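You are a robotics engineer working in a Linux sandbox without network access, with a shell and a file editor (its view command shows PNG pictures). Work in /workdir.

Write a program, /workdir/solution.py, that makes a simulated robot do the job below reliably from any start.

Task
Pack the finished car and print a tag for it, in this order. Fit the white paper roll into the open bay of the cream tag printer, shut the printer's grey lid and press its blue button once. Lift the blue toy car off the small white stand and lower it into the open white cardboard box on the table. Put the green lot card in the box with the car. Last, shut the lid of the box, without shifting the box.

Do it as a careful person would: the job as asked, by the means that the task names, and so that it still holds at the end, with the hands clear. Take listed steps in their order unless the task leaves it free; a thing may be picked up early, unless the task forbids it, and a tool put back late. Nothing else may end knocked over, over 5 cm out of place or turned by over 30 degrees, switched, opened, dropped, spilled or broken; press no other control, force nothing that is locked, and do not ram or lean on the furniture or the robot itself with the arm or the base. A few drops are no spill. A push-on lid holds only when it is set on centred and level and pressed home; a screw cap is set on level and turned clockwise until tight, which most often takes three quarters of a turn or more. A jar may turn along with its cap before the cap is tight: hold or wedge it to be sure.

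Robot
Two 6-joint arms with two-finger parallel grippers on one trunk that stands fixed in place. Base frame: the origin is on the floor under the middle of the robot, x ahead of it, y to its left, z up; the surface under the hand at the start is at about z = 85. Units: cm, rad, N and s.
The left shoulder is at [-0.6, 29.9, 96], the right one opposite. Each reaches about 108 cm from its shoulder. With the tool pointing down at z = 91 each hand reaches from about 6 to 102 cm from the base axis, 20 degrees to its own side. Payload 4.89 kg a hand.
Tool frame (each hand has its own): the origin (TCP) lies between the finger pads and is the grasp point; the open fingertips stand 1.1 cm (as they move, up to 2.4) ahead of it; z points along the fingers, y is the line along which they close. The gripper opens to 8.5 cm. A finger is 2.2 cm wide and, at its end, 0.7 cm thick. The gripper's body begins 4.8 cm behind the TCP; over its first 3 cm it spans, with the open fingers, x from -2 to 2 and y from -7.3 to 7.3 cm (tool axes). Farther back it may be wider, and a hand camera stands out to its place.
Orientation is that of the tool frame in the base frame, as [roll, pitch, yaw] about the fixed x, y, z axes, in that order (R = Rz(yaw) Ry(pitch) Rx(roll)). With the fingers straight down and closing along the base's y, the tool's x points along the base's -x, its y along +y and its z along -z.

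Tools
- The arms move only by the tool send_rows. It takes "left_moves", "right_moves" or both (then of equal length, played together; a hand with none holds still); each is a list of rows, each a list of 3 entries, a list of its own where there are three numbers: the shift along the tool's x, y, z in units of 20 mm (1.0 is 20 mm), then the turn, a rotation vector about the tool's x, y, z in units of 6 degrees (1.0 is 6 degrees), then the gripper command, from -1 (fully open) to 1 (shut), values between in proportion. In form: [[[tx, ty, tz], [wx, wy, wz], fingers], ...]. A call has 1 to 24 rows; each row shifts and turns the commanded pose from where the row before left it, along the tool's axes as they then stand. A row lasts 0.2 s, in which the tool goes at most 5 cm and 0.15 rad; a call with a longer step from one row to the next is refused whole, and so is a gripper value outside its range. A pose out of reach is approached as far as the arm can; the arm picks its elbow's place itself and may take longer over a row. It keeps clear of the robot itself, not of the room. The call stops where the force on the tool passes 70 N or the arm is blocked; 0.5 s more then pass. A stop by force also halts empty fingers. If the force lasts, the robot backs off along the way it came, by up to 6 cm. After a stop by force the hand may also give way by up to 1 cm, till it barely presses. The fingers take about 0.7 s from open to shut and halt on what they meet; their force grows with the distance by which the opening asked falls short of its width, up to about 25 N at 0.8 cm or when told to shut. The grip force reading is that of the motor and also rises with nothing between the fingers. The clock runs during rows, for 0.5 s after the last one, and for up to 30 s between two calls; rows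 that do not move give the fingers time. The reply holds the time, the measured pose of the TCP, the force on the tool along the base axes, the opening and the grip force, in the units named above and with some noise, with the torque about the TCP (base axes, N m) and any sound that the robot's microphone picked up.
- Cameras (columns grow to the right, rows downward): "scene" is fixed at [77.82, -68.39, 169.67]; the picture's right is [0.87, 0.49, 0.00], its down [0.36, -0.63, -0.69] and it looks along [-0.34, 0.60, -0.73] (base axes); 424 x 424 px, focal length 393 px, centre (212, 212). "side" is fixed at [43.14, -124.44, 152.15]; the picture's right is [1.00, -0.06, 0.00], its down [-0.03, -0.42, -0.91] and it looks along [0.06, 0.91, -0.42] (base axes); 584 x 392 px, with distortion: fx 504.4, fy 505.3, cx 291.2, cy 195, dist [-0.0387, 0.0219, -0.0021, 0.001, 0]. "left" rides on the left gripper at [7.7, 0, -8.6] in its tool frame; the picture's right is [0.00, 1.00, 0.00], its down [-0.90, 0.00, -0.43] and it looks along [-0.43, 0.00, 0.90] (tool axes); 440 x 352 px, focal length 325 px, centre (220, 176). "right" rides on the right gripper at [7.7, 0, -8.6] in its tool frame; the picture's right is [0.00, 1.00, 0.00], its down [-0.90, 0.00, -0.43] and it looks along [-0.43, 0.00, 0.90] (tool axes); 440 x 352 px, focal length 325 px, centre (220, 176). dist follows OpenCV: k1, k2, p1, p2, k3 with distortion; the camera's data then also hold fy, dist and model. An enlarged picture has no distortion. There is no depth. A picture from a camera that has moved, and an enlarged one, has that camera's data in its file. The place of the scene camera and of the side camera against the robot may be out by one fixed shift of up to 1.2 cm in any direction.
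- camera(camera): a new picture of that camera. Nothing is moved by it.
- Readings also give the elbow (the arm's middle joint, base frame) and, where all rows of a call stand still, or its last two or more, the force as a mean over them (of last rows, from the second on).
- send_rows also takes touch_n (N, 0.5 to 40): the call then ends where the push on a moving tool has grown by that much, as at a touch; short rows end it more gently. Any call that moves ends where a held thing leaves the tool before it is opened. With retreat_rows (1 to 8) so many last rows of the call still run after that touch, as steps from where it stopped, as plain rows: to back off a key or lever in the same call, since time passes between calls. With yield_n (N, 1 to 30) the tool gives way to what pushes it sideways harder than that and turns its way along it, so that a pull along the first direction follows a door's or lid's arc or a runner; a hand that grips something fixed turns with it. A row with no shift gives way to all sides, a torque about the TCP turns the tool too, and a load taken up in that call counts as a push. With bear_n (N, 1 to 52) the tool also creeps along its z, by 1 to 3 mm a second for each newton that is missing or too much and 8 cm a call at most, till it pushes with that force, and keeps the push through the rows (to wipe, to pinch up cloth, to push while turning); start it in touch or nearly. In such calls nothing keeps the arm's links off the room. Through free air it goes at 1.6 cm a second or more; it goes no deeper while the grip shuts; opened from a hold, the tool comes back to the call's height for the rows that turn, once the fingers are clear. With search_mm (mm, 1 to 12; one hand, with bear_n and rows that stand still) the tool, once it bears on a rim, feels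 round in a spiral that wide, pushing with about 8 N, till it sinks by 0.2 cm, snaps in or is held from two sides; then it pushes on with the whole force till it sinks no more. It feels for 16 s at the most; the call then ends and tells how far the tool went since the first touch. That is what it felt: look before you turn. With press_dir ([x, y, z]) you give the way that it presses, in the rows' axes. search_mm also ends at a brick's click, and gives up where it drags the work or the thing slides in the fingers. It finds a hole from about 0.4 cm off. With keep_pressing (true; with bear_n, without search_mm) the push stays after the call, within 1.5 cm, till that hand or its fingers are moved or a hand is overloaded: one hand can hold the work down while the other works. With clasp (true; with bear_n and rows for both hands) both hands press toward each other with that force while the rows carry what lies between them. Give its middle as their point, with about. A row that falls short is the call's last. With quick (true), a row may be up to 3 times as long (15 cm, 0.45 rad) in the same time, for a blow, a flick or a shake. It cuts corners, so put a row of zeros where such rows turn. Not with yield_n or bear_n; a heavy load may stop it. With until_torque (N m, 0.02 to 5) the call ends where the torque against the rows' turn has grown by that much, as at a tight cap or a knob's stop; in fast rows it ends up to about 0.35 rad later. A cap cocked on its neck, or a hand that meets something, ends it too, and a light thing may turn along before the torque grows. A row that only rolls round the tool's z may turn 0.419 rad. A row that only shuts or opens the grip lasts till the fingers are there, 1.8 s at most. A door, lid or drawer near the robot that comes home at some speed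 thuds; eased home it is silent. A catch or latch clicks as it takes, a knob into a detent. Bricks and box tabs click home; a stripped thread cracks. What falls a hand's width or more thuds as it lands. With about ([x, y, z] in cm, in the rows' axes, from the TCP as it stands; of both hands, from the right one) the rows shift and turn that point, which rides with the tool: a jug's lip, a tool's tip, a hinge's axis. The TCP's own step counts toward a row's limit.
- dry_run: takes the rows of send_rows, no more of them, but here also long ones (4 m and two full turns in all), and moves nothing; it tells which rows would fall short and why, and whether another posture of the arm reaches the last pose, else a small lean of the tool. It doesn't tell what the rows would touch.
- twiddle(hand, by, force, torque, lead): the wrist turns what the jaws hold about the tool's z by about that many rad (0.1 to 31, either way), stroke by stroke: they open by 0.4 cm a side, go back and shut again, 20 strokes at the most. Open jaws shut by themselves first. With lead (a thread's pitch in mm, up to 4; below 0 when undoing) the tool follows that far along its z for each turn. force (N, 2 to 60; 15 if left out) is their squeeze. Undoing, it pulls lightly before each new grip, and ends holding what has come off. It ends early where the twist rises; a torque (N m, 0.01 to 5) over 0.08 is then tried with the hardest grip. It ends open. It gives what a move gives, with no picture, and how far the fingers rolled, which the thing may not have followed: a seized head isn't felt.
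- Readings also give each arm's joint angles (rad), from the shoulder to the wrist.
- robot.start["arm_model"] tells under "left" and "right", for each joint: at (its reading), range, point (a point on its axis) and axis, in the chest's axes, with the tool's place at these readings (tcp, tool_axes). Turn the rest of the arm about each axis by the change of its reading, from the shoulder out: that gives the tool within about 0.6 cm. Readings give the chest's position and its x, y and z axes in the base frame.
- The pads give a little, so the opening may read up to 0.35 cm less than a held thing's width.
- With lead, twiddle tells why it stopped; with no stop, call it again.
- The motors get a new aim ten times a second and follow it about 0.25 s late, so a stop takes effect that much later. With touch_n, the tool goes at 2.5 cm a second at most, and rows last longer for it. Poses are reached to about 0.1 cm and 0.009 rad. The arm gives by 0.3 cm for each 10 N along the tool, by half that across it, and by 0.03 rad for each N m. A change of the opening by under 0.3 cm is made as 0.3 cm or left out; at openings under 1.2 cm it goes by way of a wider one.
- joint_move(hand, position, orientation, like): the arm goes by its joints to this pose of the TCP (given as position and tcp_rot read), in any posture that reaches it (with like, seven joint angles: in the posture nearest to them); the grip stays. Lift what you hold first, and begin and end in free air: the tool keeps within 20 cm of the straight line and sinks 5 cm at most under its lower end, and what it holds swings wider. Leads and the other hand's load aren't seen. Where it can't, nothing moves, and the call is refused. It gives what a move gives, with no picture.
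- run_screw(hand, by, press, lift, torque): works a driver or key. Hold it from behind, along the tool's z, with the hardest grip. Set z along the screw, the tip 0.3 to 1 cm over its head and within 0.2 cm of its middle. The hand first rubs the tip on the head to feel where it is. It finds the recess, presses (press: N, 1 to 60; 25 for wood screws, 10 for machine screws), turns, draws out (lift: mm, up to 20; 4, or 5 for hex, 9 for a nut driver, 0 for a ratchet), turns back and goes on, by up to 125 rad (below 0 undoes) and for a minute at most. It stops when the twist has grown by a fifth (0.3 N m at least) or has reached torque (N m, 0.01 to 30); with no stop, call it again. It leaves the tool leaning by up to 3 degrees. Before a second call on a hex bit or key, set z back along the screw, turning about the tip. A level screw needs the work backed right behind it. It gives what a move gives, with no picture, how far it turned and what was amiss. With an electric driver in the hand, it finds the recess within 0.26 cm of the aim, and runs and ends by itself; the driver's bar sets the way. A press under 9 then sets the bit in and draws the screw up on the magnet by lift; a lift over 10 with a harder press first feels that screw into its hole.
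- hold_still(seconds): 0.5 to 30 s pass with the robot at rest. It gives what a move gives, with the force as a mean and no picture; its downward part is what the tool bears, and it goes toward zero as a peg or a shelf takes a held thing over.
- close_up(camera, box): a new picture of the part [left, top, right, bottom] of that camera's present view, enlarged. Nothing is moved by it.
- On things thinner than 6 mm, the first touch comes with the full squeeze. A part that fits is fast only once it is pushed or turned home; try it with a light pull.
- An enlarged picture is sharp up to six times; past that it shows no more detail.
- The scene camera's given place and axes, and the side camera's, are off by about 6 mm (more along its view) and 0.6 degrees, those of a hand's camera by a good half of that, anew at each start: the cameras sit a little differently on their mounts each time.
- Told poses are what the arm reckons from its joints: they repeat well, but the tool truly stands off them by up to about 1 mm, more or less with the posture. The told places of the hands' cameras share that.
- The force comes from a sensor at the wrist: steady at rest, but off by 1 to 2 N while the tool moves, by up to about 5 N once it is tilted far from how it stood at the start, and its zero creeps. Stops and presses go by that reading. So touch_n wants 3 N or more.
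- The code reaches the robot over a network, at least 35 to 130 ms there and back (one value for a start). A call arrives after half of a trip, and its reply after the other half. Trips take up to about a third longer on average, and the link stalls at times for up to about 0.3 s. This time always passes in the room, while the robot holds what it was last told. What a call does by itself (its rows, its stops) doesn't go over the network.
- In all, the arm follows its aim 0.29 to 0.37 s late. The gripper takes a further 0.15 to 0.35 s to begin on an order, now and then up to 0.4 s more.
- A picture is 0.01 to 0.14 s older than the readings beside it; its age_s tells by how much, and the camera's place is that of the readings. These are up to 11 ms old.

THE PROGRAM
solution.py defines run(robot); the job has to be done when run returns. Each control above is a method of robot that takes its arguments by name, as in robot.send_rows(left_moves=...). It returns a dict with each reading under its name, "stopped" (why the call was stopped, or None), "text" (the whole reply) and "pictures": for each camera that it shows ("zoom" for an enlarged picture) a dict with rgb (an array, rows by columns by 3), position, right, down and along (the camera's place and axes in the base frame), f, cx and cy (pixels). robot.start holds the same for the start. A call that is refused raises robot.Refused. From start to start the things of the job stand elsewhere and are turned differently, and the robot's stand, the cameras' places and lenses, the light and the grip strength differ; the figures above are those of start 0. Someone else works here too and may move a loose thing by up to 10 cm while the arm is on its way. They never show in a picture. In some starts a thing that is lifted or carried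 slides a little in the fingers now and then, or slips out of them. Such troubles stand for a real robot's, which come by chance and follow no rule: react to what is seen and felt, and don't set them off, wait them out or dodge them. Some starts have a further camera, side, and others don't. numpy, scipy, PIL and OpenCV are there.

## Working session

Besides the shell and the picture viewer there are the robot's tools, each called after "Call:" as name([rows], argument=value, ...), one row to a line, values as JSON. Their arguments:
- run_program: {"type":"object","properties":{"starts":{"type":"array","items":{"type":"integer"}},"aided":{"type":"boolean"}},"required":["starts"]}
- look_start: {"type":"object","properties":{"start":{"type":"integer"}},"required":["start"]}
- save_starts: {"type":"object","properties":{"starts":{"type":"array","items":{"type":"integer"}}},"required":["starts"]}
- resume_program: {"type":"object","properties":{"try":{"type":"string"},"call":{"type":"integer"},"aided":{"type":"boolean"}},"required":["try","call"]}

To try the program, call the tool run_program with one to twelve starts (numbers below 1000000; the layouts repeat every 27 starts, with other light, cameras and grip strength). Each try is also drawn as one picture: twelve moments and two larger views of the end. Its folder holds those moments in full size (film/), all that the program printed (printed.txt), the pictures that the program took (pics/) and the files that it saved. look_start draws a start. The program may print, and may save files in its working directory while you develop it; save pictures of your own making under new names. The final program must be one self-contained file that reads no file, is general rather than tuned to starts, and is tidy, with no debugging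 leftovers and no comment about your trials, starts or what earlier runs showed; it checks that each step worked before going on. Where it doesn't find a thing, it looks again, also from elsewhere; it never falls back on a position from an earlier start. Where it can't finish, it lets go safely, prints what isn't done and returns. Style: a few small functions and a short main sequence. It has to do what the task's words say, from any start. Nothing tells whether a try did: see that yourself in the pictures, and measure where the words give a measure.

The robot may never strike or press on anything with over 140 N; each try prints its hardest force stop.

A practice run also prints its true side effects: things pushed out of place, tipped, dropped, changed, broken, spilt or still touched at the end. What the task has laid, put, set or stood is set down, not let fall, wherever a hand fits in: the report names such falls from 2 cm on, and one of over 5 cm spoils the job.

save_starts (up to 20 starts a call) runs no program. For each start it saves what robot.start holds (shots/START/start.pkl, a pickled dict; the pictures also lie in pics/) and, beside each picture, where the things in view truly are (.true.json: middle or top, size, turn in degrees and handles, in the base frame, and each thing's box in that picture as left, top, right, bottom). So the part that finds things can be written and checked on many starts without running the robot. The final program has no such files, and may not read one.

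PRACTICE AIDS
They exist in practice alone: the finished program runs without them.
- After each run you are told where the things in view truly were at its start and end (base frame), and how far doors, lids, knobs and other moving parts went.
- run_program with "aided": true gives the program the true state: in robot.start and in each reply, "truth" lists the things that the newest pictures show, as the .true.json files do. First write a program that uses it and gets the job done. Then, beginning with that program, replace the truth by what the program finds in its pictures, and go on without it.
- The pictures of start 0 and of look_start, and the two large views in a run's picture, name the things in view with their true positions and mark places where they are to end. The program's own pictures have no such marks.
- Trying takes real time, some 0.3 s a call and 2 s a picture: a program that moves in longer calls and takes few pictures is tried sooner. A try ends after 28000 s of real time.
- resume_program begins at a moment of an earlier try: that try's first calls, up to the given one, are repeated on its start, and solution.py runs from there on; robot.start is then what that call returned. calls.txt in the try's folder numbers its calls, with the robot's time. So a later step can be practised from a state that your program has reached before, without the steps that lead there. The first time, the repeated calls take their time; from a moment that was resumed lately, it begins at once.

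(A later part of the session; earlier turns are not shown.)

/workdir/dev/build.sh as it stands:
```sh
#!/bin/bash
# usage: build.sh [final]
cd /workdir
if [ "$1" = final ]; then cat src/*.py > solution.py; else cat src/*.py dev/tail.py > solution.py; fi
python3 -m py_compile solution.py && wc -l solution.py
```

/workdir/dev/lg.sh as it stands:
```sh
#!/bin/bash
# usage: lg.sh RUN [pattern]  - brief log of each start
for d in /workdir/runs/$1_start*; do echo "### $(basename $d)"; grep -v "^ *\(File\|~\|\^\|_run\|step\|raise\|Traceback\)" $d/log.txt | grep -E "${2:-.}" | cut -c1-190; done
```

```bash
cd /workdir && cat src/d_hand.py src/e_bench.py
```

```text
# What a hand holds, its pose in the tool's frame and its width between the fingers.
Load = namedtuple("Load", "thing seat width")
OPEN = 8.5


def aimed(point, distance, bearing=0, pitch=0):
    """The tool's pose at which its camera looks at a point, pitched from straight down toward a bearing."""
    camera = shift(*point) @ turn("z", bearing) @ turn("y", -pitch) @ DOWN @ shift(z=-distance) @ turn("z", 90)
    return camera @ inv(MOUNT)


def solids(opening):
    """The gripper as blocks in its own frame: fingers, links, body, wrist, camera and plug."""
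    fingers, links = opening / 2 + 1.3, 6.1 + 0.14 * opening
    return np.array([[(-1.1, -fingers, -3), (1.1, fingers, 2.4 - 0.018 * opening ** 2)], [(-2, -links, -8.5), (2, links, -2.6)],
                     [(-3.8, -3.8, -15), (3.8, 3.8, -8)], [(-6, -6, -30), (6, 6, -15)],
                     [(3, -4, -12), (9.8, 4, -7.5)], [(-6.4, -2.5, -14), (-3, 2.5, -9)]])


class Hand:
    """One arm with its gripper and its camera."""

    def __init__(self, robot, side):
        self.robot, self.side, self.sign = robot, side, 1 if side == "left" else -1
        self.opening, self.load, self.other, self.clicks = OPEN, None, None, 0
        self.correction = mount_error([robot.start["pictures"][side], robot.camera(camera=side)["pictures"][side]])
        self.note(robot.start)

    def note(self, reply):
        self.width = reply[self.side + "_gripper_width"]
        self.pose = shift(*reply[self.side + "_position"])
        self.pose[:3, :3] = Rotation.from_euler("xyz", reply[self.side + "_tcp_rot"]).as_matrix()

    def mind_load(self, reply):
        slipped = f"({self.side} hand): the held thing left" in (reply["stopped"] or "")
        if self.load and (slipped or reply[self.side + "_gripper_width"] < self.load.width - 1):
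            lost, self.load = self.load, None
            raise Mishap(f"the {lost.thing.name} slipped out of the fingers")

    def bearing(self, point):
        """The direction in which the arm stretches to a point."""
        return np.degrees(np.arctan2(point[1] - 42 * self.sign, point[0] - 6))

    def split(self, pose):
        """The tool's lean, and its yaw as the wrist has to take it: within half a turn of the arm's direction."""
        arm = self.bearing(pose[:3, 3])
        rotation = Rotation.from_matrix((pose @ DOWN)[:3, :3])
        yaw = (2 * np.degrees(np.arctan2(*rotation.as_quat()[2:])) - arm + 180) % 360 - 180 + arm
        return rotation * Rotation.from_euler("z", -yaw, degrees=True), yaw

    def twist(self, pose):
        return abs(self.split(pose)[1] - self.bearing(pose[:3, 3]))

    def path(self, goals, pace, origin=None):
        """Poses on straight lines through the goals, eased at each and at most pace cm apart."""
        poses = []
        for start, goal in zip([self.pose if origin is None else origin, *goals], goals):
            (lean0, yaw0), (lean1, yaw1) = self.split(start), self.split(goal)
            angle = abs(yaw1 - yaw0) + np.degrees((lean0.inv() * lean1).magnitude())
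            count = int(np.ceil(1.5 * max(apart(start, goal) / pace, angle / 8, 0.1)))
            leans = Slerp([0, 1], Rotation.concatenate([lean0, lean1]))
            for t in np.arange(1, count + 1) / count:
                s = min(t * t * (3 - 2 * t), 1)
                pose = shift(*start[:3, 3] + s * (goal - start)[:3, 3])
                pose[:3, :3] = leans(s).as_matrix()
                poses.append(pose @ turn("z", yaw0 + s * (yaw1 - yaw0)) @ DOWN)
        return poses

    def rows(self, poses):
        steps = inv(np.array([self.pose, *poses[:-1]])) @ np.array(poses)
        turns = Rotation.from_matrix(steps[:, :3, :3]).as_rotvec(degrees=True) / 6
        return [[(step[:3, 3] / 2).tolist(), spin.tolist(), 1 - 2 * self.opening / OPEN] for step, spin in zip(steps, turns)]

    def follow(self, poses, **options):
        """Moves through the poses; tells why it was stopped, if it was."""
        rows = self.rows(poses)
        for first in range(0, len(rows), 24):
            reply = self.robot.send_rows(**{self.side + "_moves": rows[first:first + 24]}, **options)
            self.note(reply)
            self.clicks += "click" in reply["text"].partition("heard:")[2]
            self.mind_load(reply)
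            self.other.mind_load(reply)
            if reply["stopped"]:
                return reply["stopped"]

    def move(self, *goals, pace=4.5, **options):
        stopped = self.follow(self.path(goals, pace) + [goals[-1]], **options)
        if stopped or apart(self.pose, goals[-1]) > 0.6:
            raise Mishap(f"the {self.side} hand didn't get through: {stopped or 'out of reach'}")

    def touch(self, goal, force):
        """Creeps toward the goal till it meets something; tells how far short it ended."""
        self.follow(self.path([goal], 0.5), touch_n=force)
        return apart(self.pose, goal)

    def blocks(self):
        """The gripper and its load as blocks in the tool's frame."""
        bulk = apply(self.load.seat, self.load.thing.shape.bulk) if self.load else np.zeros((1, 3))
        return np.vstack([solids(self.width), [[bulk.min(0), bulk.max(0)]]])

    def way(self, goal):
        """Up till hand and load clear everything on the table, across, and down to the goal."""
        level = 109.5 + self.blocks()[..., 2].max()
        return [raised(self.pose, level), raised(goal, level), goal]

    def travel(self, goal):
        self.move(*self.way(goal), pace=3.5 if self.load else 4.5)

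    def reaches(self, route):
        poses = self.path(self.way(route[0]) + route[1:], 30)
        poses = poses[::-(len(poses) // 24 + 1)][::-1]
        return "every row is in reach" in self.robot.dry_run(**{self.side + "_moves": self.rows(poses)})["text"]

    def choose(self, options, route=lambda option: option):
        """The first of the options whose route the arm can take."""
        for option in options:
            if self.reaches(route(option)):
                return option
        raise Mishap(f"the {self.side} hand has no way to get there")

    def grip(self, opening):
        self.opening = min(opening, OPEN)
        self.follow([self.pose])

    def take(self, thing, pose, width):
        self.grip(0)
        if abs(self.width - width) > 0.4:
            raise Mishap(f"the fingers missed the {thing.name}")
        self.load, thing.pose = Load(thing, inv(self.pose) @ pose, width), None

    def ease_off(self, points):
        """Lifts the load just off its place, and a little aside if it would graze a neighbour on its way up."""
        def room(pose):
            return min(clearance([shift(z=up) @ pose for up in range(7)], self.blocks(), points), 1)

        self.move(max([shift(x, y, 0.5) @ self.pose for x, y in ((0, 0), (1.5, 0), (0, 1.5), (-1.5, 0), (0, -1.5))], key=room), pace=0.5)

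    def release(self, opening):
        self.load = None
        self.grip(opening)

    def see(self, with_load=False):
        """A view from the hand's camera that leaves out the other hand and, unless asked for, what that holds."""
        picture = self.robot.camera(camera=self.side)["pictures"][self.side]
        pose = shift(*picture["position"])
        pose[:3, :3] = Rotation.from_matrix(np.transpose([picture[axis] for axis in ("right", "down", "along")])).as_matrix()
        view = View(picture, pose @ self.correction)
        for corners in self.other.blocks()[:-1 if with_load else None]:
            view.hide(apply(self.other.pose, grid(*corners.T)))
        return view

    def look(self, point, distance, bearings, pitch):
        """Looks at a point along the first of the bearings that the arm can take."""
        self.travel(self.choose([aimed(point, distance, bearing, pitch) for bearing in bearings], lambda pose: [pose]))
        return self.see()

    def look_down(self, point, aside=0):
        """Looks straight down on a point, turned aside from the arm's direction as far as asked or as it can."""
        return self.look(point, 32, self.bearing(point) + np.array([aside, aside * 0.6, 0, 50, -50]), 0)

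    def reseat(self, outline, views):
        """Finds how the load has slid along the pads and pivoted on them."""
        pose, quality = fit(placed(self.load.seat, outline), self.pose, (0.5, 0, 0.5, 0, 8, 0), views)
        if quality < 0.3:
            raise Mishap(f"the {self.load.thing.name} can't be seen in the hand")
        self.load = self.load._replace(seat=inv(self.pose) @ pose @ self.load.seat)

    def park(self):
        self.travel(shift(42, 52 * self.sign, 122) @ DOWN)

    def withdraw(self):
        """Backs out of whatever the hand was doing, keeping its load."""
        if self.pose[2, 3] < 112:
            self.grip(0 if self.load else self.width + 0.8)
            self.follow(self.path([self.pose @ shift(z=-6)], 1.5))
        self.park()
        if not self.load:
            self.grip(OPEN)


def clearance(poses, blocks, points):
    """The least distance between the points and the blocks carried through the poses; negative inside one."""
    least = np.inf
    for pose in poses:
        local = apply(inv(pose), points)[:, None]
        beyond = np.maximum(blocks[:, 0] - local, local - blocks[:, 1])
        least = min(least, (np.linalg.norm(np.maximum(beyond, 0), axis=2) + np.minimum(beyond.max(2), 0)).min(initial=np.inf))
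    return least


def by_room(options, room, enough=2.5):
    """The options that leave any room: first, in their order, those with enough of it, then the roomier ones."""
    rooms = np.array([min(room(option), enough) for option in options])
    return [options[k] for k in np.argsort(-rooms, kind="stable") if rooms[k] > 0.2]


# Sets of spots (x, y toward the hand's own side, pitch) at which a hand looks to survey the table.
OUTLOOKS = (((48, 16, 5), (46, 38, 5), (72, 28, 12)), ((44, 2, 10), (42, 26, 0), (62, 32, 8)),
            ((40, 12, 0), (44, 32, 5), (68, 14, 25)), ((46, -8, 22), (58, 22, 5), (50, 44, 15)))


class Bench:
    """The two hands and what they know of the things on the table."""

    def __init__(self, robot):
        self.hands = self.left, self.right = Hand(robot, "left"), Hand(robot, "right")
        self.left.other, self.right.other = self.right, self.left
        self.roll, self.printer = Thing("roll", ROLL, LYING_ROLL), Thing("printer", PRINTER)
        self.car, self.card, self.box = Thing("car", CAR), Thing("card", CARD), Thing("box", open_box(100))
        self.loose = [self.roll, self.printer, self.car, self.card, self.box, Thing("card's rest", CARD_REST), Thing("screwdriver", DRIVER)]
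        self.outlooks, self.lid, self.pressed = cycle(OUTLOOKS), 100.0, False

    def holds(self, thing):
        return any(hand.load and hand.load.thing is thing for hand in self.hands)

    def survey(self):
        """Looks over the table, from other places each time, for all that has no known place."""
        views, outlook = [], next(self.outlooks)
        for hand in self.hands:
            for x, y, pitch in outlook:
                point = x, y * hand.sign, TABLE
                views.append(hand.look(point, 56, (0, hand.bearing(point)), pitch))
            hand.park()
        for thing in self.loose:
            if thing.pose is None and not self.holds(thing):
                thing.search(views)

    def locate(self, thing):
        for _ in OUTLOOKS:
            if thing.pose is None:
                self.survey()
        if thing.pose is None:
            raise Mishap(f"the {thing.name} is nowhere in sight")
        return thing.pose

    def obstacles(self, but=None):
        """Points that fill the things which a hand may run into."""
        clouds = [apply(thing.pose, thing.shape.bulk) for thing in self.loose if thing is not but and thing.pose is not None]
        return np.vstack([np.empty((0, 3)), *clouds])

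    def set_down(self, hand):
        """Sets a hand's load on a free spot at the front of the table."""
        blocks, points = hand.blocks(), self.obstacles()
        spots = [shift(40, y, TABLE + blocks[..., 2].max()) @ turn("z", -90 * hand.sign) @ DOWN for y in sorted(range(-21, 45, 3), key=abs)]
        spots = by_room(spots, lambda spot: clearance([shift(z=up) @ spot for up in range(0, 21, 5)], blocks, points), 6)
        spot = hand.choose(spots, lambda spot: [spot])
        hand.travel(shift(z=3) @ spot)
        hand.touch(shift(z=-1.5) @ spot, 3)
        hand.release(OPEN)
        hand.withdraw()

    def start_over(self, keep=None):
        """Backs the hands out and frees them of all but the thing to keep."""
        first, second = sorted(self.hands, key=lambda hand: (bool(hand.load), hand.pose[2, 3]))
        with suppress(Mishap):
            first.withdraw()
        second.withdraw()
        first.withdraw()
        for hand in self.hands:
            if hand.load and hand.load.thing is not keep:
                self.set_down(hand)
```

```bash
cd /workdir && cat src/f_steps.py
```

```text
def pick_from_above(bench, hand, thing, grips, width):
    """Comes down on a thing in stages, looking at it anew at each, and takes it by the roomiest grip."""
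    def descent(grip):
        return [thing.pose @ grip @ shift(z=-back) for back in range(20, -1, -2)]

    points = bench.obstacles(thing)
    for _ in range(3):
        grip = hand.choose(by_room(grips, lambda grip: clearance(descent(grip), solids(OPEN), points)), lambda grip: descent(grip)[::5])
        hand.travel(descent(grip)[0])
        if thing.check(hand.see()) > 1.5:
            continue
        hand.move(descent(grip)[-1] @ shift(z=-5))
        if thing.check(hand.see()) > 1.5:
            continue
        hand.move(descent(grip)[-1], pace=0.5, touch_n=6)
        hand.take(thing, thing.pose, width)
        return hand.ease_off(points)
    raise Mishap(f"the {thing.name} doesn't stay put")


# The tool's pose, from the middle of the lying roll, as the right hand holds it by its end faces.
END_GRIP = DOWN @ shift(z=-2.8)


def pick_roll(bench):
    """The left hand takes the roll if it stands, the right if it lies; from too far off the other brings it nearer."""
    roll, above = bench.roll, shift(z=22) @ bench.locate(bench.roll) @ DOWN
    if roll.shape is ROLL:
        yaws = sorted(range(-90, 100, 15), key=lambda yaw: abs(yaw - 45))
        hand, grips, width = bench.left, [turn("z", yaw) @ DOWN @ shift(z=0.5) for yaw in yaws], 5.7
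    else:
        hand, grips, width = bench.right, [turn("z", yaw) @ END_GRIP for yaw in (0, 180)], 6.0
    if hand.reaches([above]):
        return pick_from_above(bench, hand, roll, grips, width)
    pick_from_above(bench, hand.other, roll, grips, width)
    bench.set_down(hand.other)
    pick_roll(bench)


def hand_over(giver, taker, grasp, pose, width):
    """The taker closes in on the thing at that pose and grips it; the giver lets go and makes way."""
    taker.move(grasp @ shift(z=-4), pace=2)
    taker.move(grasp, pace=0.5, touch_n=6)
    taker.take(giver.load.thing, pose, width)
    giver.release(OPEN)
    giver.move(giver.pose @ shift(z=-8))
    giver.park()


def hand_over_roll(bench):
    """The left hand holds the roll out aslant, and the right takes it by its end faces."""
    left, right, points = bench.left, bench.right, bench.obstacles()
    giving, taking = turn("x", -45) @ turn("z", 90) @ DOWN @ shift(z=-2.5), turn("x", 45) @ END_GRIP
    swept = [shift(z=up) @ pose @ shift(z=-back) for pose in (giving, taking) for up in (0, 5, 10) for back in (0, 8)]
    middles = [shift(x, y, z) for z in (98, 103, 108, 113) for y in (-28, -34, -22) for x in (48, 42, 54)]
    middle = left.choose(by_room(middles, lambda middle: clearance(middle @ swept, solids(OPEN), points), 4), lambda middle: [middle @ giving])
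    left.travel(middle @ giving)
    right.travel(middle @ taking @ shift(z=-10))
    foot = circle(0, 0, -6, 2.9, 48)
    left.reseat(np.concatenate([ROLL.outline, foot[apply(left.load.seat, foot[:, 0])[:, 0] > 0.5]]), [left.see(), right.see(with_load=True)])
    roll = left.pose @ left.load.seat
    grasp = shift(*apply(roll, (0, 0, -3))) @ turn("x", np.degrees(np.arctan2(roll[2, 2], roll[1, 2]))) @ END_GRIP
    hand_over(left, right, grasp, roll, 6.0)


def over_bay(bench, x, z, lean):
    """The hand's pose that holds the roll's middle x beyond the middle of the bay and z above its rim."""
    return bench.locate(bench.printer) @ shift(6.9 + x, 3.45, z - 0.65) @ turn("y", -lean) @ END_GRIP


def look_at_printer(bench):
    bench.right.travel(over_bay(bench, -4.5, 15, 6))
    view = bench.right.see()
    bench.printer.check(view)
    return view


def load_roll(bench):
    hand = bench.right
    for neighbour in bench.box, bench.card:
        bench.locate(neighbour)
    look_at_printer(bench)
    hand.park()
    pick_roll(bench)
    if bench.left.load:
        hand_over_roll(bench)
    hand.move(raised(hand.pose, 100), pace=2.5)
    ahead = over_bay(bench, -6, 7, 15)
    low_way_is_free = clearance(hand.path([ahead], 3), hand.blocks(), bench.obstacles(bench.printer)) > 2
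    hand.move(*[ahead] if low_way_is_free else hand.way(ahead), pace=3)
    hand.move(over_bay(bench, -1.2, 7, 10), over_bay(bench, -0.3, 4, 4), pace=2)
    if hand.touch(over_bay(bench, -0.3, -1.8, 4), 4) > 2.2:
        raise Mishap("the roll doesn't go into the bay")
    hand.move(hand.pose @ shift(z=-0.1))
    hand.release(6.8)
    hand.move(over_bay(bench, -0.5, 4, 6), over_bay(bench, -4, 15, 10))
    hand.grip(OPEN)


def printer_shows(bench, colour, patch):
    """The share of a patch on the printer that has this colour, seen from above."""
    view = look_at_printer(bench)
    return share(colour, apply(bench.printer.pose, patch), [view])


def roll_is_in(bench):
    return printer_shows(bench, pale, grid((6.1, 6.9, 7.7), np.linspace(1.25, 5.65, 9), -1.9)) > 0.9


def lid_route(hinge, length, opening, tool):
    """Poses at which the shut fingers stay behind a lid's free edge as it swings shut."""
    route, side = [], np.sign(tool[:3, 0] @ hinge[:3, 1])
    for angle in np.linspace(opening, 0, int(opening / 4) + 2):
        edge = apply(hinge @ turn("x", -angle), (0, -length, 0.1))
        contact = edge + 1.8 * (hinge @ turn("x", -min(angle, 90)))[:3, 1]
        route.append(shift(*contact) @ tool @ shift(1.1 * side, 0, -2.4))
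    return route


def shut_lid(hand, route, force):
    """Leads a lid round by the route and presses it home."""
    hand.grip(0)
    hand.travel(route[0] @ shift(z=-6))
    hand.move(route[0], pace=0.5, touch_n=force)
    if hand.follow(route[1:-3]) or hand.touch(shift(z=-1) @ route[-1], force) > 1.5:
        raise Mishap("something keeps the lid from shutting")
    hand.move(hand.pose @ shift(z=-5))
    hand.grip(OPEN)


def shut_printer(bench):
    printer = bench.locate(bench.printer)
    hinge = printer @ shift(12.3, 3.45, 0.2) @ turn("z", -90)
    shut_lid(bench.right, lid_route(hinge, 10.1, 92, turn("z", heading(printer)) @ turn("y", -25) @ DOWN), 5)


def printer_is_shut(bench):
    return printer_shows(bench, pale, grid((3.2, 5, 7), (-1.1, 3.45, 8), 0.2)) < 0.1


def print_tag(bench):
    hand, button = bench.right, bench.locate(bench.printer) @ DOWN @ shift(z=-2.4)
    if bench.pressed:
        return
    hand.grip(0)
    hand.travel(button @ shift(z=-2))
    clicks = hand.clicks
    hand.touch(button @ shift(z=0.8), 6)
    hand.move(button @ shift(z=-4))
    bench.pressed = hand.clicks > clicks
    hand.grip(OPEN)


def tag_is_out(bench):
    return printer_shows(bench, pale, grid(span(-6, -3.5), span(1.5, 5.4), -6)) > 0.4


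def look_into_box(bench, *asides):
    """Takes the box's place and its lid's angle from above; opposed views make up for the camera's aim."""
    box, poses = bench.box, []
    bench.right.park()
    for aside in asides:
        view = bench.left.look_down(apply(bench.locate(box), (0, -4.5, 0)), aside)
        box.check(view)
        poses.append(box.pose)
    if apart(poses[0], poses[-1]) > 1.5:
        raise Mishap("the box has moved")
    angles, change = np.arange(50, 153.0), inv(poses[0]) @ poses[-1]
    bench.lid = angles[np.argmax(support(BOX_LID, box.pose @ [turn("x", -angle) for angle in angles], [view]))]
    box.shape, box.pose = open_box(bench.lid), poses[0] @ shift(*change[:3, 3] / 2) @ turn("z", heading(change) / 2)
    return view


# How a thing goes into the box: its pose at a station, the stations (y, z, lean) in the box's frame on its way in and on
# the hand's way out, the opening that lets it go, and the slants to the box from which the other hand can watch.
Passage = namedtuple("Passage", "seating way_in way_out opening slants")
CAR_PASSAGE = Passage(shift(x=1.85), [(-8, 20.5, 10), (-7.1, 8, 10), (-6.9, 6.5, 10), (-6.9, 1.5, 10), (-6.3, -0.5, 3), (-6.3, -3.1, 3)],
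                      [(-6.6, 1.5, 3), (-8.4, 2.5, 10), (-8, 20.5, 10)], 6.4, (35, 145))
CARD_PASSAGE = Passage(turn("x", 90) @ shift(y=3.8), [(-7, 9, 20), (-3, 2, 24), (-0.9, -2.5, 24), (-0.7, -4.5, 24), (-0.6, -7.1, 18)],
                       [(-1.7, -4, 24), (-5, 2, 24), (-7, 9, 20)], 1.2, (55, 125, 235, 305))


def box_routes(bench, hand, passage):
    """The hand's poses at the stations of a passage, with its load facing either way."""
    routes = [[bench.box.pose @ shift(0, y, z) @ turn("x", lean) @ turn("z", facing) @ passage.seating @ inv(hand.load.seat)
               for y, z, lean in passage.way_in + passage.way_out] for facing in (0, 180)]
    return sorted(routes, key=lambda route: hand.twist(route[0]))


def lower_into_box(bench, hand, passage):
    """Lowers a hand's load into the box and lets it go, while the other hand watches from the side."""
    watcher, box, bottom = hand.other, bench.box.pose, len(passage.way_in) - 1
    bearings = sorted(hand.sign * np.arange(45, 151, 15), key=lambda bearing: -np.cos(np.radians(bearing - heading(box) - passage.slants)).max())
    hand.travel(hand.choose(box_routes(bench, hand, passage))[0])
    watcher.look(apply(box, (0, -4, 4)), 44, bearings, 50)
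    hand.reseat(hand.load.thing.shape.outline, [hand.see(), watcher.see(with_load=True)])
    route = hand.choose(box_routes(bench, hand, passage))
    for station in route[:2]:
        hand.move(station, pace=2)
        if apart(box, bench.box.sight(watcher.see())) > 1.3:
            raise Mishap("the box has moved")
    hand.move(*route[2:bottom], pace=0.5, touch_n=5)
    if hand.touch(route[bottom], 3) > 2:
        raise Mishap(f"the {hand.load.thing.name} doesn't go into the box")
    hand.release(passage.opening)
    hand.move(*route[bottom + 1:], pace=2)
    hand.grip(OPEN)


def pack_car(bench):
    hand = bench.left
    bench.locate(bench.car)
    look_into_box(bench, -90, 90)
    pick_from_above(bench, hand, bench.car, [shift(-0.6, 0, 0.5) @ turn("z", yaw) @ DOWN for yaw in (0, 180)], 5.65)
    hand.move(raised(hand.pose, 116), pace=2.5)
    lower_into_box(bench, hand, CAR_PASSAGE)


def car_is_in(bench):
    view, box = look_into_box(bench, 0), bench.box.pose
    car, quality = find(CAR, [view], apply(box, (0, -5.6, 0)), 5)
    return quality > CAR.least and car[2, 3] < 92.8 and abs(car[:3, 0] @ box[:3, 0]) > 0.97


# The card's pose in the frame of the tool that pinches the middle of a long edge.
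PINCHED = shift(z=4.75) @ turn("x", -90)


def pinch(hand, card, side, along, slope, rise, opening):
    """Pinches the card's long edge on that side by its faces, sloping down to a point a little above it."""
    pads = card.pose @ side @ shift(along, 1.9, rise) @ turn("x", slope - 90) @ DOWN @ shift(z=-2.4)
    grasp = pads @ turn("z", 90 + 90 * hand.sign)
    hand.grip(opening)
    hand.travel(grasp @ shift(z=-6))
    if card.check(hand.see()) > 1:
        raise Mishap("the card has moved")
    hand.move(grasp, pace=0.5, touch_n=6)
    hand.take(card, pads @ PINCHED @ shift(x=along), 0)
    hand.move(shift(z=10) @ hand.pose, pace=2)


def pick_card(bench):
    """The right hand pinches the card where it stands out over its rest; a fallen one is fetched from the table."""
    hand, card, middle = bench.right, bench.card, bench.locate(bench.card)[:3, 3]
    if middle[2] < TABLE + 5:
        return fetch_flat_card(bench, bench.left if middle[1] > 0 else bench.right)
    card.check(hand.look(middle, 33, (60, 30, 90), 30), hand.look(middle, 33, (0, 30, -30), 5))
    if card.pose[2, 3] < TABLE + 5:
        raise Mishap("the card has fallen")
    pinch(hand, card, turn("z", 180 * (card.pose[0, 1] < 0)), 0, 18, 1.3, 4)


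def table_edge(hand):
    """How far ahead the table begins: at the first long straight edge beyond the robot's stand."""
    view, xs = hand.look_down((32, 25 * hand.sign, TABLE)), np.arange(21, 38, 0.2)
    edges = support(line((0, 15 * hand.sign, TABLE), (0, 35 * hand.sign, TABLE)), np.array([shift(x) for x in xs]), [view]) > 0.5
    if not edges.any():
        raise Mishap("the table's edge can't be seen")
    return xs[edges.argmax()]


def drag_route(bench, hand, edge):
    """The fingertips' way with the flat card, to where its end stands out over the edge and the wrist has room."""
    def room(route):
        poses, wrist = hand.path(route, 5, route[0]), shift(edge, route[-1][1, 3] - 18 * hand.sign, TABLE)
        return min(clearance(poses, solids(5.5), points), clearance([wrist], np.array([[(-9, -10, 12), (6, 10, 26)]]), points),
                   clearance(poses @ inv(route[0]) @ start, np.array([[(-5.4, -2.8, 0), (5.4, 2.8, 0)]]), points))

    card, points, (x, y, z) = bench.card.pose, bench.obstacles(bench.card), bench.card.pose[:3, 3]
    start, front = card @ turn("z", 180 * (card[0, 0] < 0)), min(x, edge + 6)
    ways = [[start, *(shift(u - x, v - y) @ start for u, v in (bend, (front, spot))), shift(edge + 2, spot, z) @ turn("z", -12 * hand.sign)]
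            for spot in sorted(np.arange(19, 35, 5) * hand.sign, key=lambda spot: abs(spot - y)) for bend in ((x, y), (x, spot), (front, y))]
    presses = [shift(x=along) @ turn("z", yaw) @ DOWN @ shift(z=-1.9) for along, yaw in ((4.5, 0), (2, -90), (2, 90), (0, 0))]
    return hand.choose(by_room([[stop @ press for stop in way] for press in presses for way in ways], room, 1.2))


def slide_card(bench, hand, edge):
    """Drags the card there stroke by stroke, as it lags behind the fingertips."""
    card = bench.card
    card.shape, card.pose = FLAT_CARD, shift(*card.pose[:2, 3], TABLE + 0.1) @ turn("z", heading(card.pose))
    for _ in range(16):
        card.check(hand.look_down(card.pose[:3, 3]))
        route = drag_route(bench, hand, edge)
        if abs((route[-1] - route[0])[0, 3]) < 0.7 and apart(route[0], route[-1]) < 1.8 and route[0][:3, 0] @ route[-1][:3, 0] > 0.99:
            return
        hand.grip(5.5)
        hand.travel(shift(z=3) @ route[0])
        hand.touch(shift(z=-1) @ route[0], 3)
        hand.follow(hand.path([shift(z=hand.pose[2, 3] - stop[2, 3]) @ stop for stop in route[1:]], 1.2)[:16], bear_n=8)
        card.pose = shift(*(hand.pose - route[0])[:2, 3]) @ card.pose
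    raise Mishap("the card doesn't follow the fingers")


def fetch_flat_card(bench, hand):
    """Slides the card out over the table's front edge and pinches it there, reaching outward along the edge."""
    card, edge = bench.card, table_edge(hand)
    slide_card(bench, hand, edge)
    side = turn("z", 180 * (card.pose[1, 1] * hand.sign > 0))
    border = card.pose @ side @ shift(y=3.8)
    pinch(hand, card, side, (edge - 2.8 - border[0, 3]) / border[0, 0], 14, 1.7, 6)


def hand_over_card(bench):
    """The right hand holds the card out level, and the left pinches its other long edge."""
    left, right = bench.left, bench.right
    right.travel(shift(45, -18, 124) @ turn("z", -135) @ turn("x", -90) @ DOWN)
    grasp = right.pose @ right.load.seat @ turn("x", 180) @ inv(PINCHED)
    left.travel(grasp @ shift(z=-9))
    hand_over(right, left, grasp, grasp @ PINCHED, 0)


def pack_card(bench):
    """Stands the card in the gap between the car and the wall that bears the hinge."""
    left, right = bench.hands
    look_into_box(bench, 90, -90)
    left.park()
    if not bench.holds(bench.card):
        pick_card(bench)
    if right.load and not any(map(right.reaches, box_routes(bench, right, CARD_PASSAGE))):
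        hand_over_card(bench)
    lower_into_box(bench, left if left.load else right, CARD_PASSAGE)


def card_is_in(bench):
    view = look_into_box(bench, 0)
    return share(green, apply(bench.box.pose, grid(span(-9, 9), np.arange(-10.8, 0, 0.4), 0)), [view]) > 0.015


def shut_box(bench):
    hand, box, points = bench.left, bench.locate(bench.box), bench.obstacles(bench.box)
    routes = [lid_route(box, 11.15, bench.lid + 10, turn("z", heading(box) + yaw) @ DOWN) for yaw in (90, 270)]
    routes = by_room(sorted(routes, key=lambda route: hand.twist(route[0])), lambda route: clearance(route[::3], solids(0), points))
    shut_lid(hand, hand.choose(routes), 4)


def box_is_shut(bench):
    top = apply(bench.box.pose, grid(span(-9, 9), span(-10.5, -0.5), 0))
    view = bench.left.look_down(top.mean(0))
    return share(pale, top, [view]) > 0.85 and share(blue, top, [view]) < 0.01


def attempt(robot, bench, act, worked, cargo):
    """Does a step till a look shows that it worked; before each new try the hands back off."""
    for again in range(8):
        try:
            if again:
                bench.start_over(keep=bench.card)
                if cargo and not bench.holds(cargo) and cargo.pose is None and worked(bench):
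                    return True
            act(bench)
            if worked(bench):
                return True
        except (Mishap, robot.Refused) as trouble:
            print("Trouble:", trouble)
    return False


def run(robot):
    bench = Bench(robot)
    steps = [("fit the roll into the printer", load_roll, roll_is_in, bench.roll),
             ("shut the printer's lid", shut_printer, printer_is_shut, None),
             ("print the tag", print_tag, tag_is_out, None),
             ("lower the car into the box", pack_car, car_is_in, bench.car),
             ("put the card in the box", pack_card, card_is_in, bench.card),
             ("shut the box", shut_box, box_is_shut, None)]
    while steps and attempt(robot, bench, *steps[0][1:]):
        cargo = steps.pop(0)[-1]
        bench.loose = [thing for thing in bench.loose if thing is not cargo]
    try:
        bench.start_over()
    except (Mishap, robot.Refused) as trouble:
        print("Trouble:", trouble)
    print("Not done: " + "; ".join(step[0] for step in steps) if steps else "All done.")
```

```bash
cd /workdir && cp -r src old/src040 && dev/build.sh final && cat dev/tail.py && dev/lg.sh 040 "" | awk '/040_start20/,/040_start21/' | tail -90
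```

```text
976 solution.py


# ---- development logging (not part of the final program) ----
import pickle as _pickle, traceback as _traceback, builtins as _builtins, sys as _sys, time as _time
np.set_printoptions(precision=2, suppress=True, linewidth=170)
_TRUTH, _PICS, _STATE, _HANDS = {}, [], {"calls": 0, "t": 0}, {}
_LOG = open("log.txt", "w")


def _p(*args):
    _builtins.print(f"[{_STATE['calls']}]", *args, file=_LOG, flush=True)


def print(*args):
    _p("PRINT", *args); _builtins.print(_STATE["calls"], " ".join(map(str, args))[:110])


def _true_pose(name):
    T = _TRUTH
    tp = lambda t, z=None, dy=0: shift(*t["centre"][:2], t["centre"][2] if z is None else z) @ turn("z", t.get("yaw", 0) + dy)
    try:
        if name == "roll": return shift(*T["tag roll"]["centre"]) @ shift(z=3)
        if name == "lying": return tp(T["tag roll"])
        if name == "printer": return shift(*T["print button"]["centre"][:2], 93.9)
        if name == "car": return tp(T["toy car"], None, 90) @ shift(1.87, 0, 2.7)
        if name == "card": return tp(T["lot card"])
        if name == "box": return tp(T["toy box"], 93.7) @ shift(0, 5.6, 0)
        if name == "screwdriver": return shift(*T["cordless screwdriver"]["centre"][:2], 105)
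    except KeyError:
        return None


def _name(shape):
    for n, S in ("roll", ROLL), ("lying", LYING_ROLL), ("printer", PRINTER), ("car", CAR), ("card", CARD), ("card", FLAT_CARD), ("card", CARD_REST), ("screwdriver", DRIVER):
        if shape is S: return n
    return "box"


def _log(tag, shape, pose, quality):
    n = _name(shape); P = _true_pose(n)
    if pose is None: return _p(f"{tag} {n}: none")
    e = "" if P is None else f"err {(inv(P) @ pose)[:3, 3]} {(heading(inv(P) @ pose) + shape.period / 2) % max(shape.period, 1e-6) - shape.period / 2:.1f}"
    _p(f"{tag} {n} q {quality:.2f} at {pose[:3, 3]} {heading(pose):.0f} {e}")


_find, _fit, _share, _sight, _reseat, _touch, _see, _attempt, _by_room = find, fit, share, Thing.sight, Hand.reseat, Hand.touch, Hand.see, attempt, by_room
_NAMES = {"roll": "tag roll", "car": "toy car", "card": "lot card"}
_MIDDLE = {"roll": (0, 0, -3), "car": (-1.87, 0, -2.7), "card": (0, 0, 0)}


def find(shape, views, *a, **k):
    r = _find(shape, views, *a, **k)
    if _sys._getframe(1).f_code.co_name != "sight": _log("find", shape, *r)
    else: _STATE["found"] = r[1]
    return r


def fit(*a):
    r = _fit(*a)
    if _sys._getframe(1).f_code.co_name != "find": _STATE["fit"] = r[1]
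    return r


def share(colour, points, views):
    r = _share(colour, points, views)
    if np.ndim(r) == 0: _p("share", colour.__name__, round(float(r), 3))
    return r


def by_room(options, room, enough=2.5):
    r = _by_room(options, room, enough)
    _p("room", len(r), "of", len(options), round(room(r[0]), 2) if r else None)
    return r


def _s(self, *views):
    try:
        pose = _sight(self, *views)
    except Mishap:
        _p("lost", self.name, _STATE["fit"], _STATE["found"]); raise
    _log(_sys._getframe(1).f_code.co_name + f" (other {_STATE['found']:.2f})", self.shape, pose, _STATE["fit"])
    return pose


def _r(self, outline, views):
    before = self.load.seat
    try:
        _reseat(self, outline, views)
    finally:
        D = self.load.seat @ inv(before); n = self.load.thing.name
        mid = apply(self.pose @ self.load.seat, _MIDDLE[n]); true = _TRUTH.get(_NAMES[n], {})
        _p(f"reseat {n} q {_STATE['fit']:.2f} by {D[:3, 3]} pivot {np.degrees(np.arctan2(D[0, 2], D[0, 0])):.1f} middle err {(mid - true.get('centre', mid)) @ self.pose[:3, :3]} tilt {np.degrees(np.arccos(abs((self.pose @ self.load.seat)[2, 2]))):.0f} true {true.get('tilt')}")


def _t(self, goal, force):
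    r = _touch(self, goal, force); _p("touch short", round(r, 2)); return r


def _v(self, *a, **k):
    v = _see(self, *a, **k)
    _PICS[-1].update(pose=v.pose, hidden=np.packbits(v.hidden), hand_pose=self.pose, seat=self.load and self.load.seat, other=(self.other.pose, self.other.width, self.other.load and self.other.load.seat))
    return v


_lib = look_into_box


def look_into_box(bench, *a):
    v = _lib(bench, *a); _log(f"BOXMEAN{len(a)} lid {bench.lid} true {_TRUTH.get('box lid', {}).get('now')}", bench.box.shape, bench.box.pose, 0); return v


def attempt(robot, bench, act, *a):
    _p("==", act.__name__, "t", _STATE["t"], "cpu", round(_time.process_time(), 1)); _HANDS.update(left=bench.left, right=bench.right)
    return _attempt(robot, bench, act, *a)


Thing.sight, Hand.reseat, Hand.touch, Hand.see = _s, _r, _t, _v


class _Spy:
    def __init__(self, robot):
        self.robot, self.start, self.Refused, self.shown, self.seats = robot, robot.start, robot.Refused, {}, {}
        self.take(robot.start, "start")

    def take(self, reply, what):
        truth = reply.get("truth") or []
        _STATE["t"] = reply.get("t", _STATE["t"])
        held = {_NAMES[h.load.thing.name]: h for h in _HANDS.values() if h.load}
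        for t in truth if isinstance(truth, list) else truth["things"]:
            if t.get("centre", t.get("top"))[1] > 70: continue
            _TRUTH[t["name"]] = t
            if t["name"] in ("car roof", "parts tray") or any(w in t["name"] for w in ("wheel", "screw ", " screw", "cord")) and "driver" not in t["name"]: continue
            if t["name"] in held:
                s = held[t["name"]].side
                if s + "_position" in reply:
                    local = (np.array(t["centre"]) - reply[s + "_position"]) @ Rotation.from_euler("xyz", reply[s + "_tcp_rot"]).as_matrix()
                    old = self.seats.get((t["name"], s))
                    if old is None or abs(local - old).max() > 0.2:
                        self.seats[t["name"], s] = local
                        _p(f"t={reply.get('t')} SEAT {t['name']} {s} {local} z {t['centre'][2]} tilt {t.get('tilt')} w {reply[s + '_gripper_width']}", "" if old is None else "SLID")
                continue
            for s in ("left", "right"): self.seats.pop((t["name"], s), None)
            key = [*t.get("centre", t.get("top")), t.get("tilt", 0) / 10, t.get("now", 0) / 6 if "lid" in t["name"] else 0]
            old = self.shown.setdefault(t["name"], key)
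            if max(abs(a - b) for a, b in zip(key, old)) > 0.25:
                self.shown[t["name"]] = key
                _p(f"t={reply.get('t')} TRUTH {t['name']} {key[:3]} by {np.linalg.norm(np.subtract(key[:3], old[:3])):.1f} yaw {t.get('yaw')} tilt {t.get('tilt')} now {t.get('now')}")
        text = reply.get("text", "")
        heard = [l for l in text.split("\n") if l.startswith("heard")]
        if reply.get("stopped") or heard:
            _p(f"t={reply.get('t')} {what} stopped={(reply.get('stopped') or '').replace('the force on the tool changed by as much as was asked', 'TOUCH').split('; the commanded')[0][:170]} {heard} w={reply.get('left_gripper_width')},{reply.get('right_gripper_width')}")
        if what == "dry_run" and "every row is in reach" not in text: _p("DRY", text.replace("\n", " | ")[:300])
        if what == "send_rows" and "short" in text: _p("SHORT", [l for l in text.split("\n") if "short" in l])
        for name, pic in (reply.get("pictures") or {}).items():
            _PICS.append(dict(call=_STATE["calls"], hand=name, pic=pic, truth=dict(_TRUTH)))
        return reply

    def __getattr__(self, name):
        def call(**args):
            _STATE["calls"] += 1
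            return self.take(getattr(self.robot, name)(**args), name)
        return call


_run = run


def run(robot):
    try:
        _run(_Spy(robot))
    except Exception:
        _p(_traceback.format_exc()[-900:]); _builtins.print('EXC', _STATE['calls'], _traceback.format_exc().strip().split('\n')[-1][:160])
    _p("end t", _STATE["t"])
    _pickle.dump(_PICS, open("pics.pkl", "wb"))


def _resumed(robot):
    pics = {s: robot.camera(camera=s)["pictures"][s] for s in ("left", "right")}
    robot.start = dict(robot.start, pictures=pics)
    return Bench(robot)
[314] BOXMEAN2 lid 99.0 true 98.6 box q 0.00 at [35.86 15.12 93.7 ] 87 err [-0.08 -0.05 -0.  ] -0.3
[336] find card q 0.59 at [ 33.39 -30.12  85.06] 88 err [ 0.22 -0.11  0.06] -1.2
[342] check (other 0.63) card q 0.63 at [ 33.51 -29.97  85.1 ] 89 err [0.07 0.01 0.1 ] -0.5
[342] room 30 of 48 0.72
[347] t=645.1 send_rows stopped=stopped in row 11 (right hand): TOUCH [] w=8.53,5.47
[347] touch short 1.02
[348] t=649.0 TRUTH lot card [30.8, -27.8, 85.0] by 3.4 yaw -110.0 tilt 0 now None
[351] check (other 0.80) card q 0.39 at [ 30.84 -27.85  85.1 ] 69 err [0.04 0.06 0.1 ] -0.9
[351] room 24 of 48 2.55
[356] t=667.3 send_rows stopped=stopped in row 11 (right hand): TOUCH [] w=8.53,5.47
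[356] touch short 1.02
[357] t=671.2 TRUTH lot card [28.2, -25.8, 85.0] by 3.3 yaw -133.0 tilt 0 now None
[361] check (other 0.70) card q 0.70 at [ 28.18 -25.82  85.1 ] 47 err [-0.04  0.07  0.1 ] -0.4
[361] room 42 of 48 1.27
[365] t=690.3 send_rows stopped=stopped in row 11 (right hand): TOUCH [] w=8.53,5.47
[365] touch short 1.02
[366] t=693.2 TRUTH lot card [27.8, -24.5, 85.0] by 1.4 yaw -152.0 tilt 0 now None
[369] check (other 0.71) card q 0.71 at [ 27.86 -24.55  85.1 ] 27 err [-0.03  0.08  0.1 ] -0.6
[369] room 48 of 48 2.55
[374] t=711.5 send_rows stopped=stopped in row 10 (right hand): TOUCH [] w=8.53,5.47
[374] touch short 1.02
[375] t=713.2 TRUTH lot card [27.3, -24.1, 85.0] by 0.6 yaw -163.0 tilt 0 now None
[379] check (other 0.75) card q 0.75 at [ 27.41 -24.08  85.1 ] 17 err [-0.11  0.01  0.1 ] -0.3
[379] room 48 of 48 1.38
[384] check (other 0.72) card q 0.72 at [ 27.28 -23.94  85.1 ] 17 err [-0.03 -0.16  0.1 ] 0.3
[386] t=738.6 TRUTH lot card [27.6, -24.6, 86.3] by 1.4 yaw -162.0 tilt 14 now None
[387] t=740.4 SEAT lot card right [-3.73  9.43  6.9 ] z 85.0 tilt 0 w 0.0 
[387] t=740.4 send_rows stopped=stopped in row 7 (right hand): the held thing left the tool [] w=8.53,0.0
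[387] PRINT Trouble: the card slipped out of the fingers
[388] t=742.2 TRUTH lot card [27.2, -24.3, 85.0] by 1.4 yaw -161.0 tilt 0 now None
[400] check (other 0.71) box q 0.71 at [35.79 14.84 93.7 ] 86 err [-0.35 -0.   -0.  ] -0.5
[400] BOXMEAN1 lid 99.0 true 98.6 box q 0.00 at [35.79 14.84 93.7 ] 86 err [-0.35 -0.   -0.  ] -0.5
[400] share green 0.0
[405] check (other 0.64) box q 0.64 at [36.01 15.06 93.7 ] 87 err [-0.12 -0.21 -0.  ] -0.3
[409] check (other 0.65) box q 0.65 at [35.74 15.13 93.7 ] 87 err [-0.07  0.06 -0.  ] -0.4
[409] BOXMEAN2 lid 99.0 true 98.6 box q 0.00 at [35.87 15.09 93.7 ] 87 err [-0.1  -0.07 -0.  ] -0.3
[431] find card q 0.45 at [ 27.22 -24.61  85.31] 18 err [0.08 0.3  0.31] -1.4
[437] check (other 0.75) card q 0.75 at [ 27.34 -24.32  85.1 ] 18 err [-0.13  0.06  0.1 ] -0.8
[437] room 36 of 48 1.52
[441] t=839.2 send_rows stopped=stopped in row 11 (right hand): TOUCH [] w=8.53,5.51
[441] touch short 1.02
[442] t=840.9 TRUTH lot card [28.9, -23.9, 85.0] by 1.7 yaw -167.0 tilt 0 now None
[445] check (other 0.76) card q 0.76 at [ 28.97 -23.98  85.1 ] 12 err [-0.07 -0.    0.1 ] -0.5
[445] room 33 of 48 1.52
[450] check (other 0.73) card q 0.73 at [ 28.83 -23.81  85.1 ] 13 err [ 0.03 -0.2   0.1 ] 0.0
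[451] t=859.0 send_rows stopped=stopped in row 14 (right hand): TOUCH [] w=8.53,5.98
[451] PRINT Trouble: the right hand didn't get through: stopped in row 14 (right hand): the force on the tool changed by as much as was asked; the commanded pose now lies on the row's line, 
[464] check (other 0.68) box q 0.68 at [35.97 15.07 93.7 ] 87 err [-0.11 -0.17 -0.  ] -0.5
[468] check (other 0.64) box q 0.65 at [35.73 15.11 93.7 ] 87 err [-0.08  0.08 -0.  ] -0.4
[468] BOXMEAN2 lid 99.0 true 98.6 box q 0.00 at [35.85 15.09 93.7 ] 87 err [-0.1  -0.05 -0.  ] -0.5
[476] check (other 0.77) card q 0.77 at [ 28.97 -23.97  85.1 ] 12 err [-0.08 -0.01  0.1 ] -0.6
[476] room 30 of 48 1.23
[481] check (other 0.72) card q 0.72 at [ 28.78 -23.72  85.1 ] 13 err [ 0.06 -0.3   0.1 ] -0.2
[482] t=920.7 send_rows stopped=stopped in row 17 (right hand): TOUCH [] w=8.53,5.98
[482] PRINT Trouble: the right hand didn't get through: stopped in row 17 (right hand): the force on the tool changed by as much as was asked; the commanded pose now lies on the row's line, 
[495] check (other 0.27) box q 0.62 at [35.99 15.08 93.7 ] 87 err [-0.1  -0.19 -0.  ] -0.3
[499] check (other 0.68) box q 0.68 at [35.73 15.12 93.7 ] 87 err [-0.08  0.07 -0.  ] -0.4
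[499] BOXMEAN2 lid 99.0 true 98.6 box q 0.00 at [35.86 15.1  93.7 ] 87 err [-0.09 -0.06 -0.  ] -0.4
[507] check (other 0.75) card q 0.75 at [ 28.96 -23.95  85.1 ] 13 err [-0.07 -0.03  0.1 ] -0.5
[507] room 30 of 48 1.25
[512] check (other 0.71) card q 0.71 at [ 28.87 -23.79  85.1 ] 13 err [-0.02 -0.21  0.1 ] -0.1
[513] t=982.2 send_rows stopped=stopped in row 16 (right hand): TOUCH [] w=8.53,5.95
[513] PRINT Trouble: the right hand didn't get through: stopped in row 16 (right hand): the force on the tool changed by as much as was asked; the commanded pose now lies on the row's line, 
[526] check (other 0.63) box q 0.63 at [35.98 15.05 93.7 ] 87 err [-0.14 -0.18 -0.  ] -0.2
[530] check (other 0.65) box q 0.67 at [35.74 15.14 93.7 ] 87 err [-0.06  0.07 -0.  ] -0.4
[530] BOXMEAN2 lid 99.0 true 98.6 box q 0.00 at [35.86 15.09 93.7 ] 87 err [-0.1  -0.06 -0.  ] -0.3
[538] check (other 0.77) card q 0.77 at [ 28.95 -23.98  85.1 ] 12 err [-0.05 -0.01  0.1 ] -0.5
[538] room 33 of 48 1.24
[543] check (other 0.71) card q 0.71 at [ 28.88 -23.85  85.1 ] 13 err [-0.02 -0.15  0.1 ] -0.2
[544] t=1043.8 send_rows stopped=stopped in row 17 (right hand): TOUCH [] w=8.53,6.05
[544] PRINT Trouble: the right hand didn't get through: stopped in row 17 (right hand): the force on the tool changed by as much as was asked; the commanded pose now lies on the row's line, 
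[557] check (other 0.64) box q 0.64 at [35.98 15.06 93.7 ] 87 err [-0.12 -0.18 -0.  ] -0.4
[561] check (other 0.67) box q 0.67 at [35.74 15.15 93.7 ] 87 err [-0.05  0.07 -0.  ] -0.4
[561] BOXMEAN2 lid 99.0 true 98.6 box q 0.00 at [35.86 15.11 93.7 ] 87 err [-0.08 -0.06 -0.  ] -0.4
[569] check (other 0.77) card q 0.77 at [ 28.94 -23.96  85.1 ] 12 err [-0.04 -0.04  0.1 ] -0.6
[569] room 36 of 48 1.25
[574] check (other 0.74) card q 0.74 at [ 28.87 -23.77  85.1 ] 13 err [-0.02 -0.24  0.1 ] -0.3
[575] t=1105.4 send_rows stopped=stopped in row 17 (right hand): TOUCH [] w=8.53,6.05
[575] PRINT Trouble: the right hand didn't get through: stopped in row 17 (right hand): the force on the tool changed by as much as was asked; the commanded pose now lies on the row's line, 
[588] check (other 0.67) box q 0.67 at [36.02 15.04 93.7 ] 87 err [-0.14 -0.22 -0.  ] -0.3
[592] check (other 0.65) box q 0.65 at [35.71 15.16 93.7 ] 87 err [-0.04  0.1  -0.  ] -0.4
[592] BOXMEAN2 lid 99.0 true 98.6 box q 0.00 at [35.86 15.1  93.7 ] 87 err [-0.09 -0.06 -0.  ] -0.4
[600] check (other 0.79) card q 0.79 at [ 28.96 -23.96  85.1 ] 12 err [-0.07 -0.03  0.1 ] -0.7
[600] room 33 of 48 1.25
[605] check (other 0.74) card q 0.74 at [ 28.84 -23.8   85.1 ] 13 err [ 0.01 -0.21  0.1 ] -0.4
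[606] t=1167.5 send_rows stopped=stopped in row 17 (right hand): TOUCH [] w=8.53,6.05
[606] PRINT Trouble: the right hand didn't get through: stopped in row 17 (right hand): the force on the tool changed by as much as was asked; the commanded pose now lies on the row's line, 
[615] PRINT Not done: put the card in the box; shut the box
[615] end t 1183.9
### 040_start21
```

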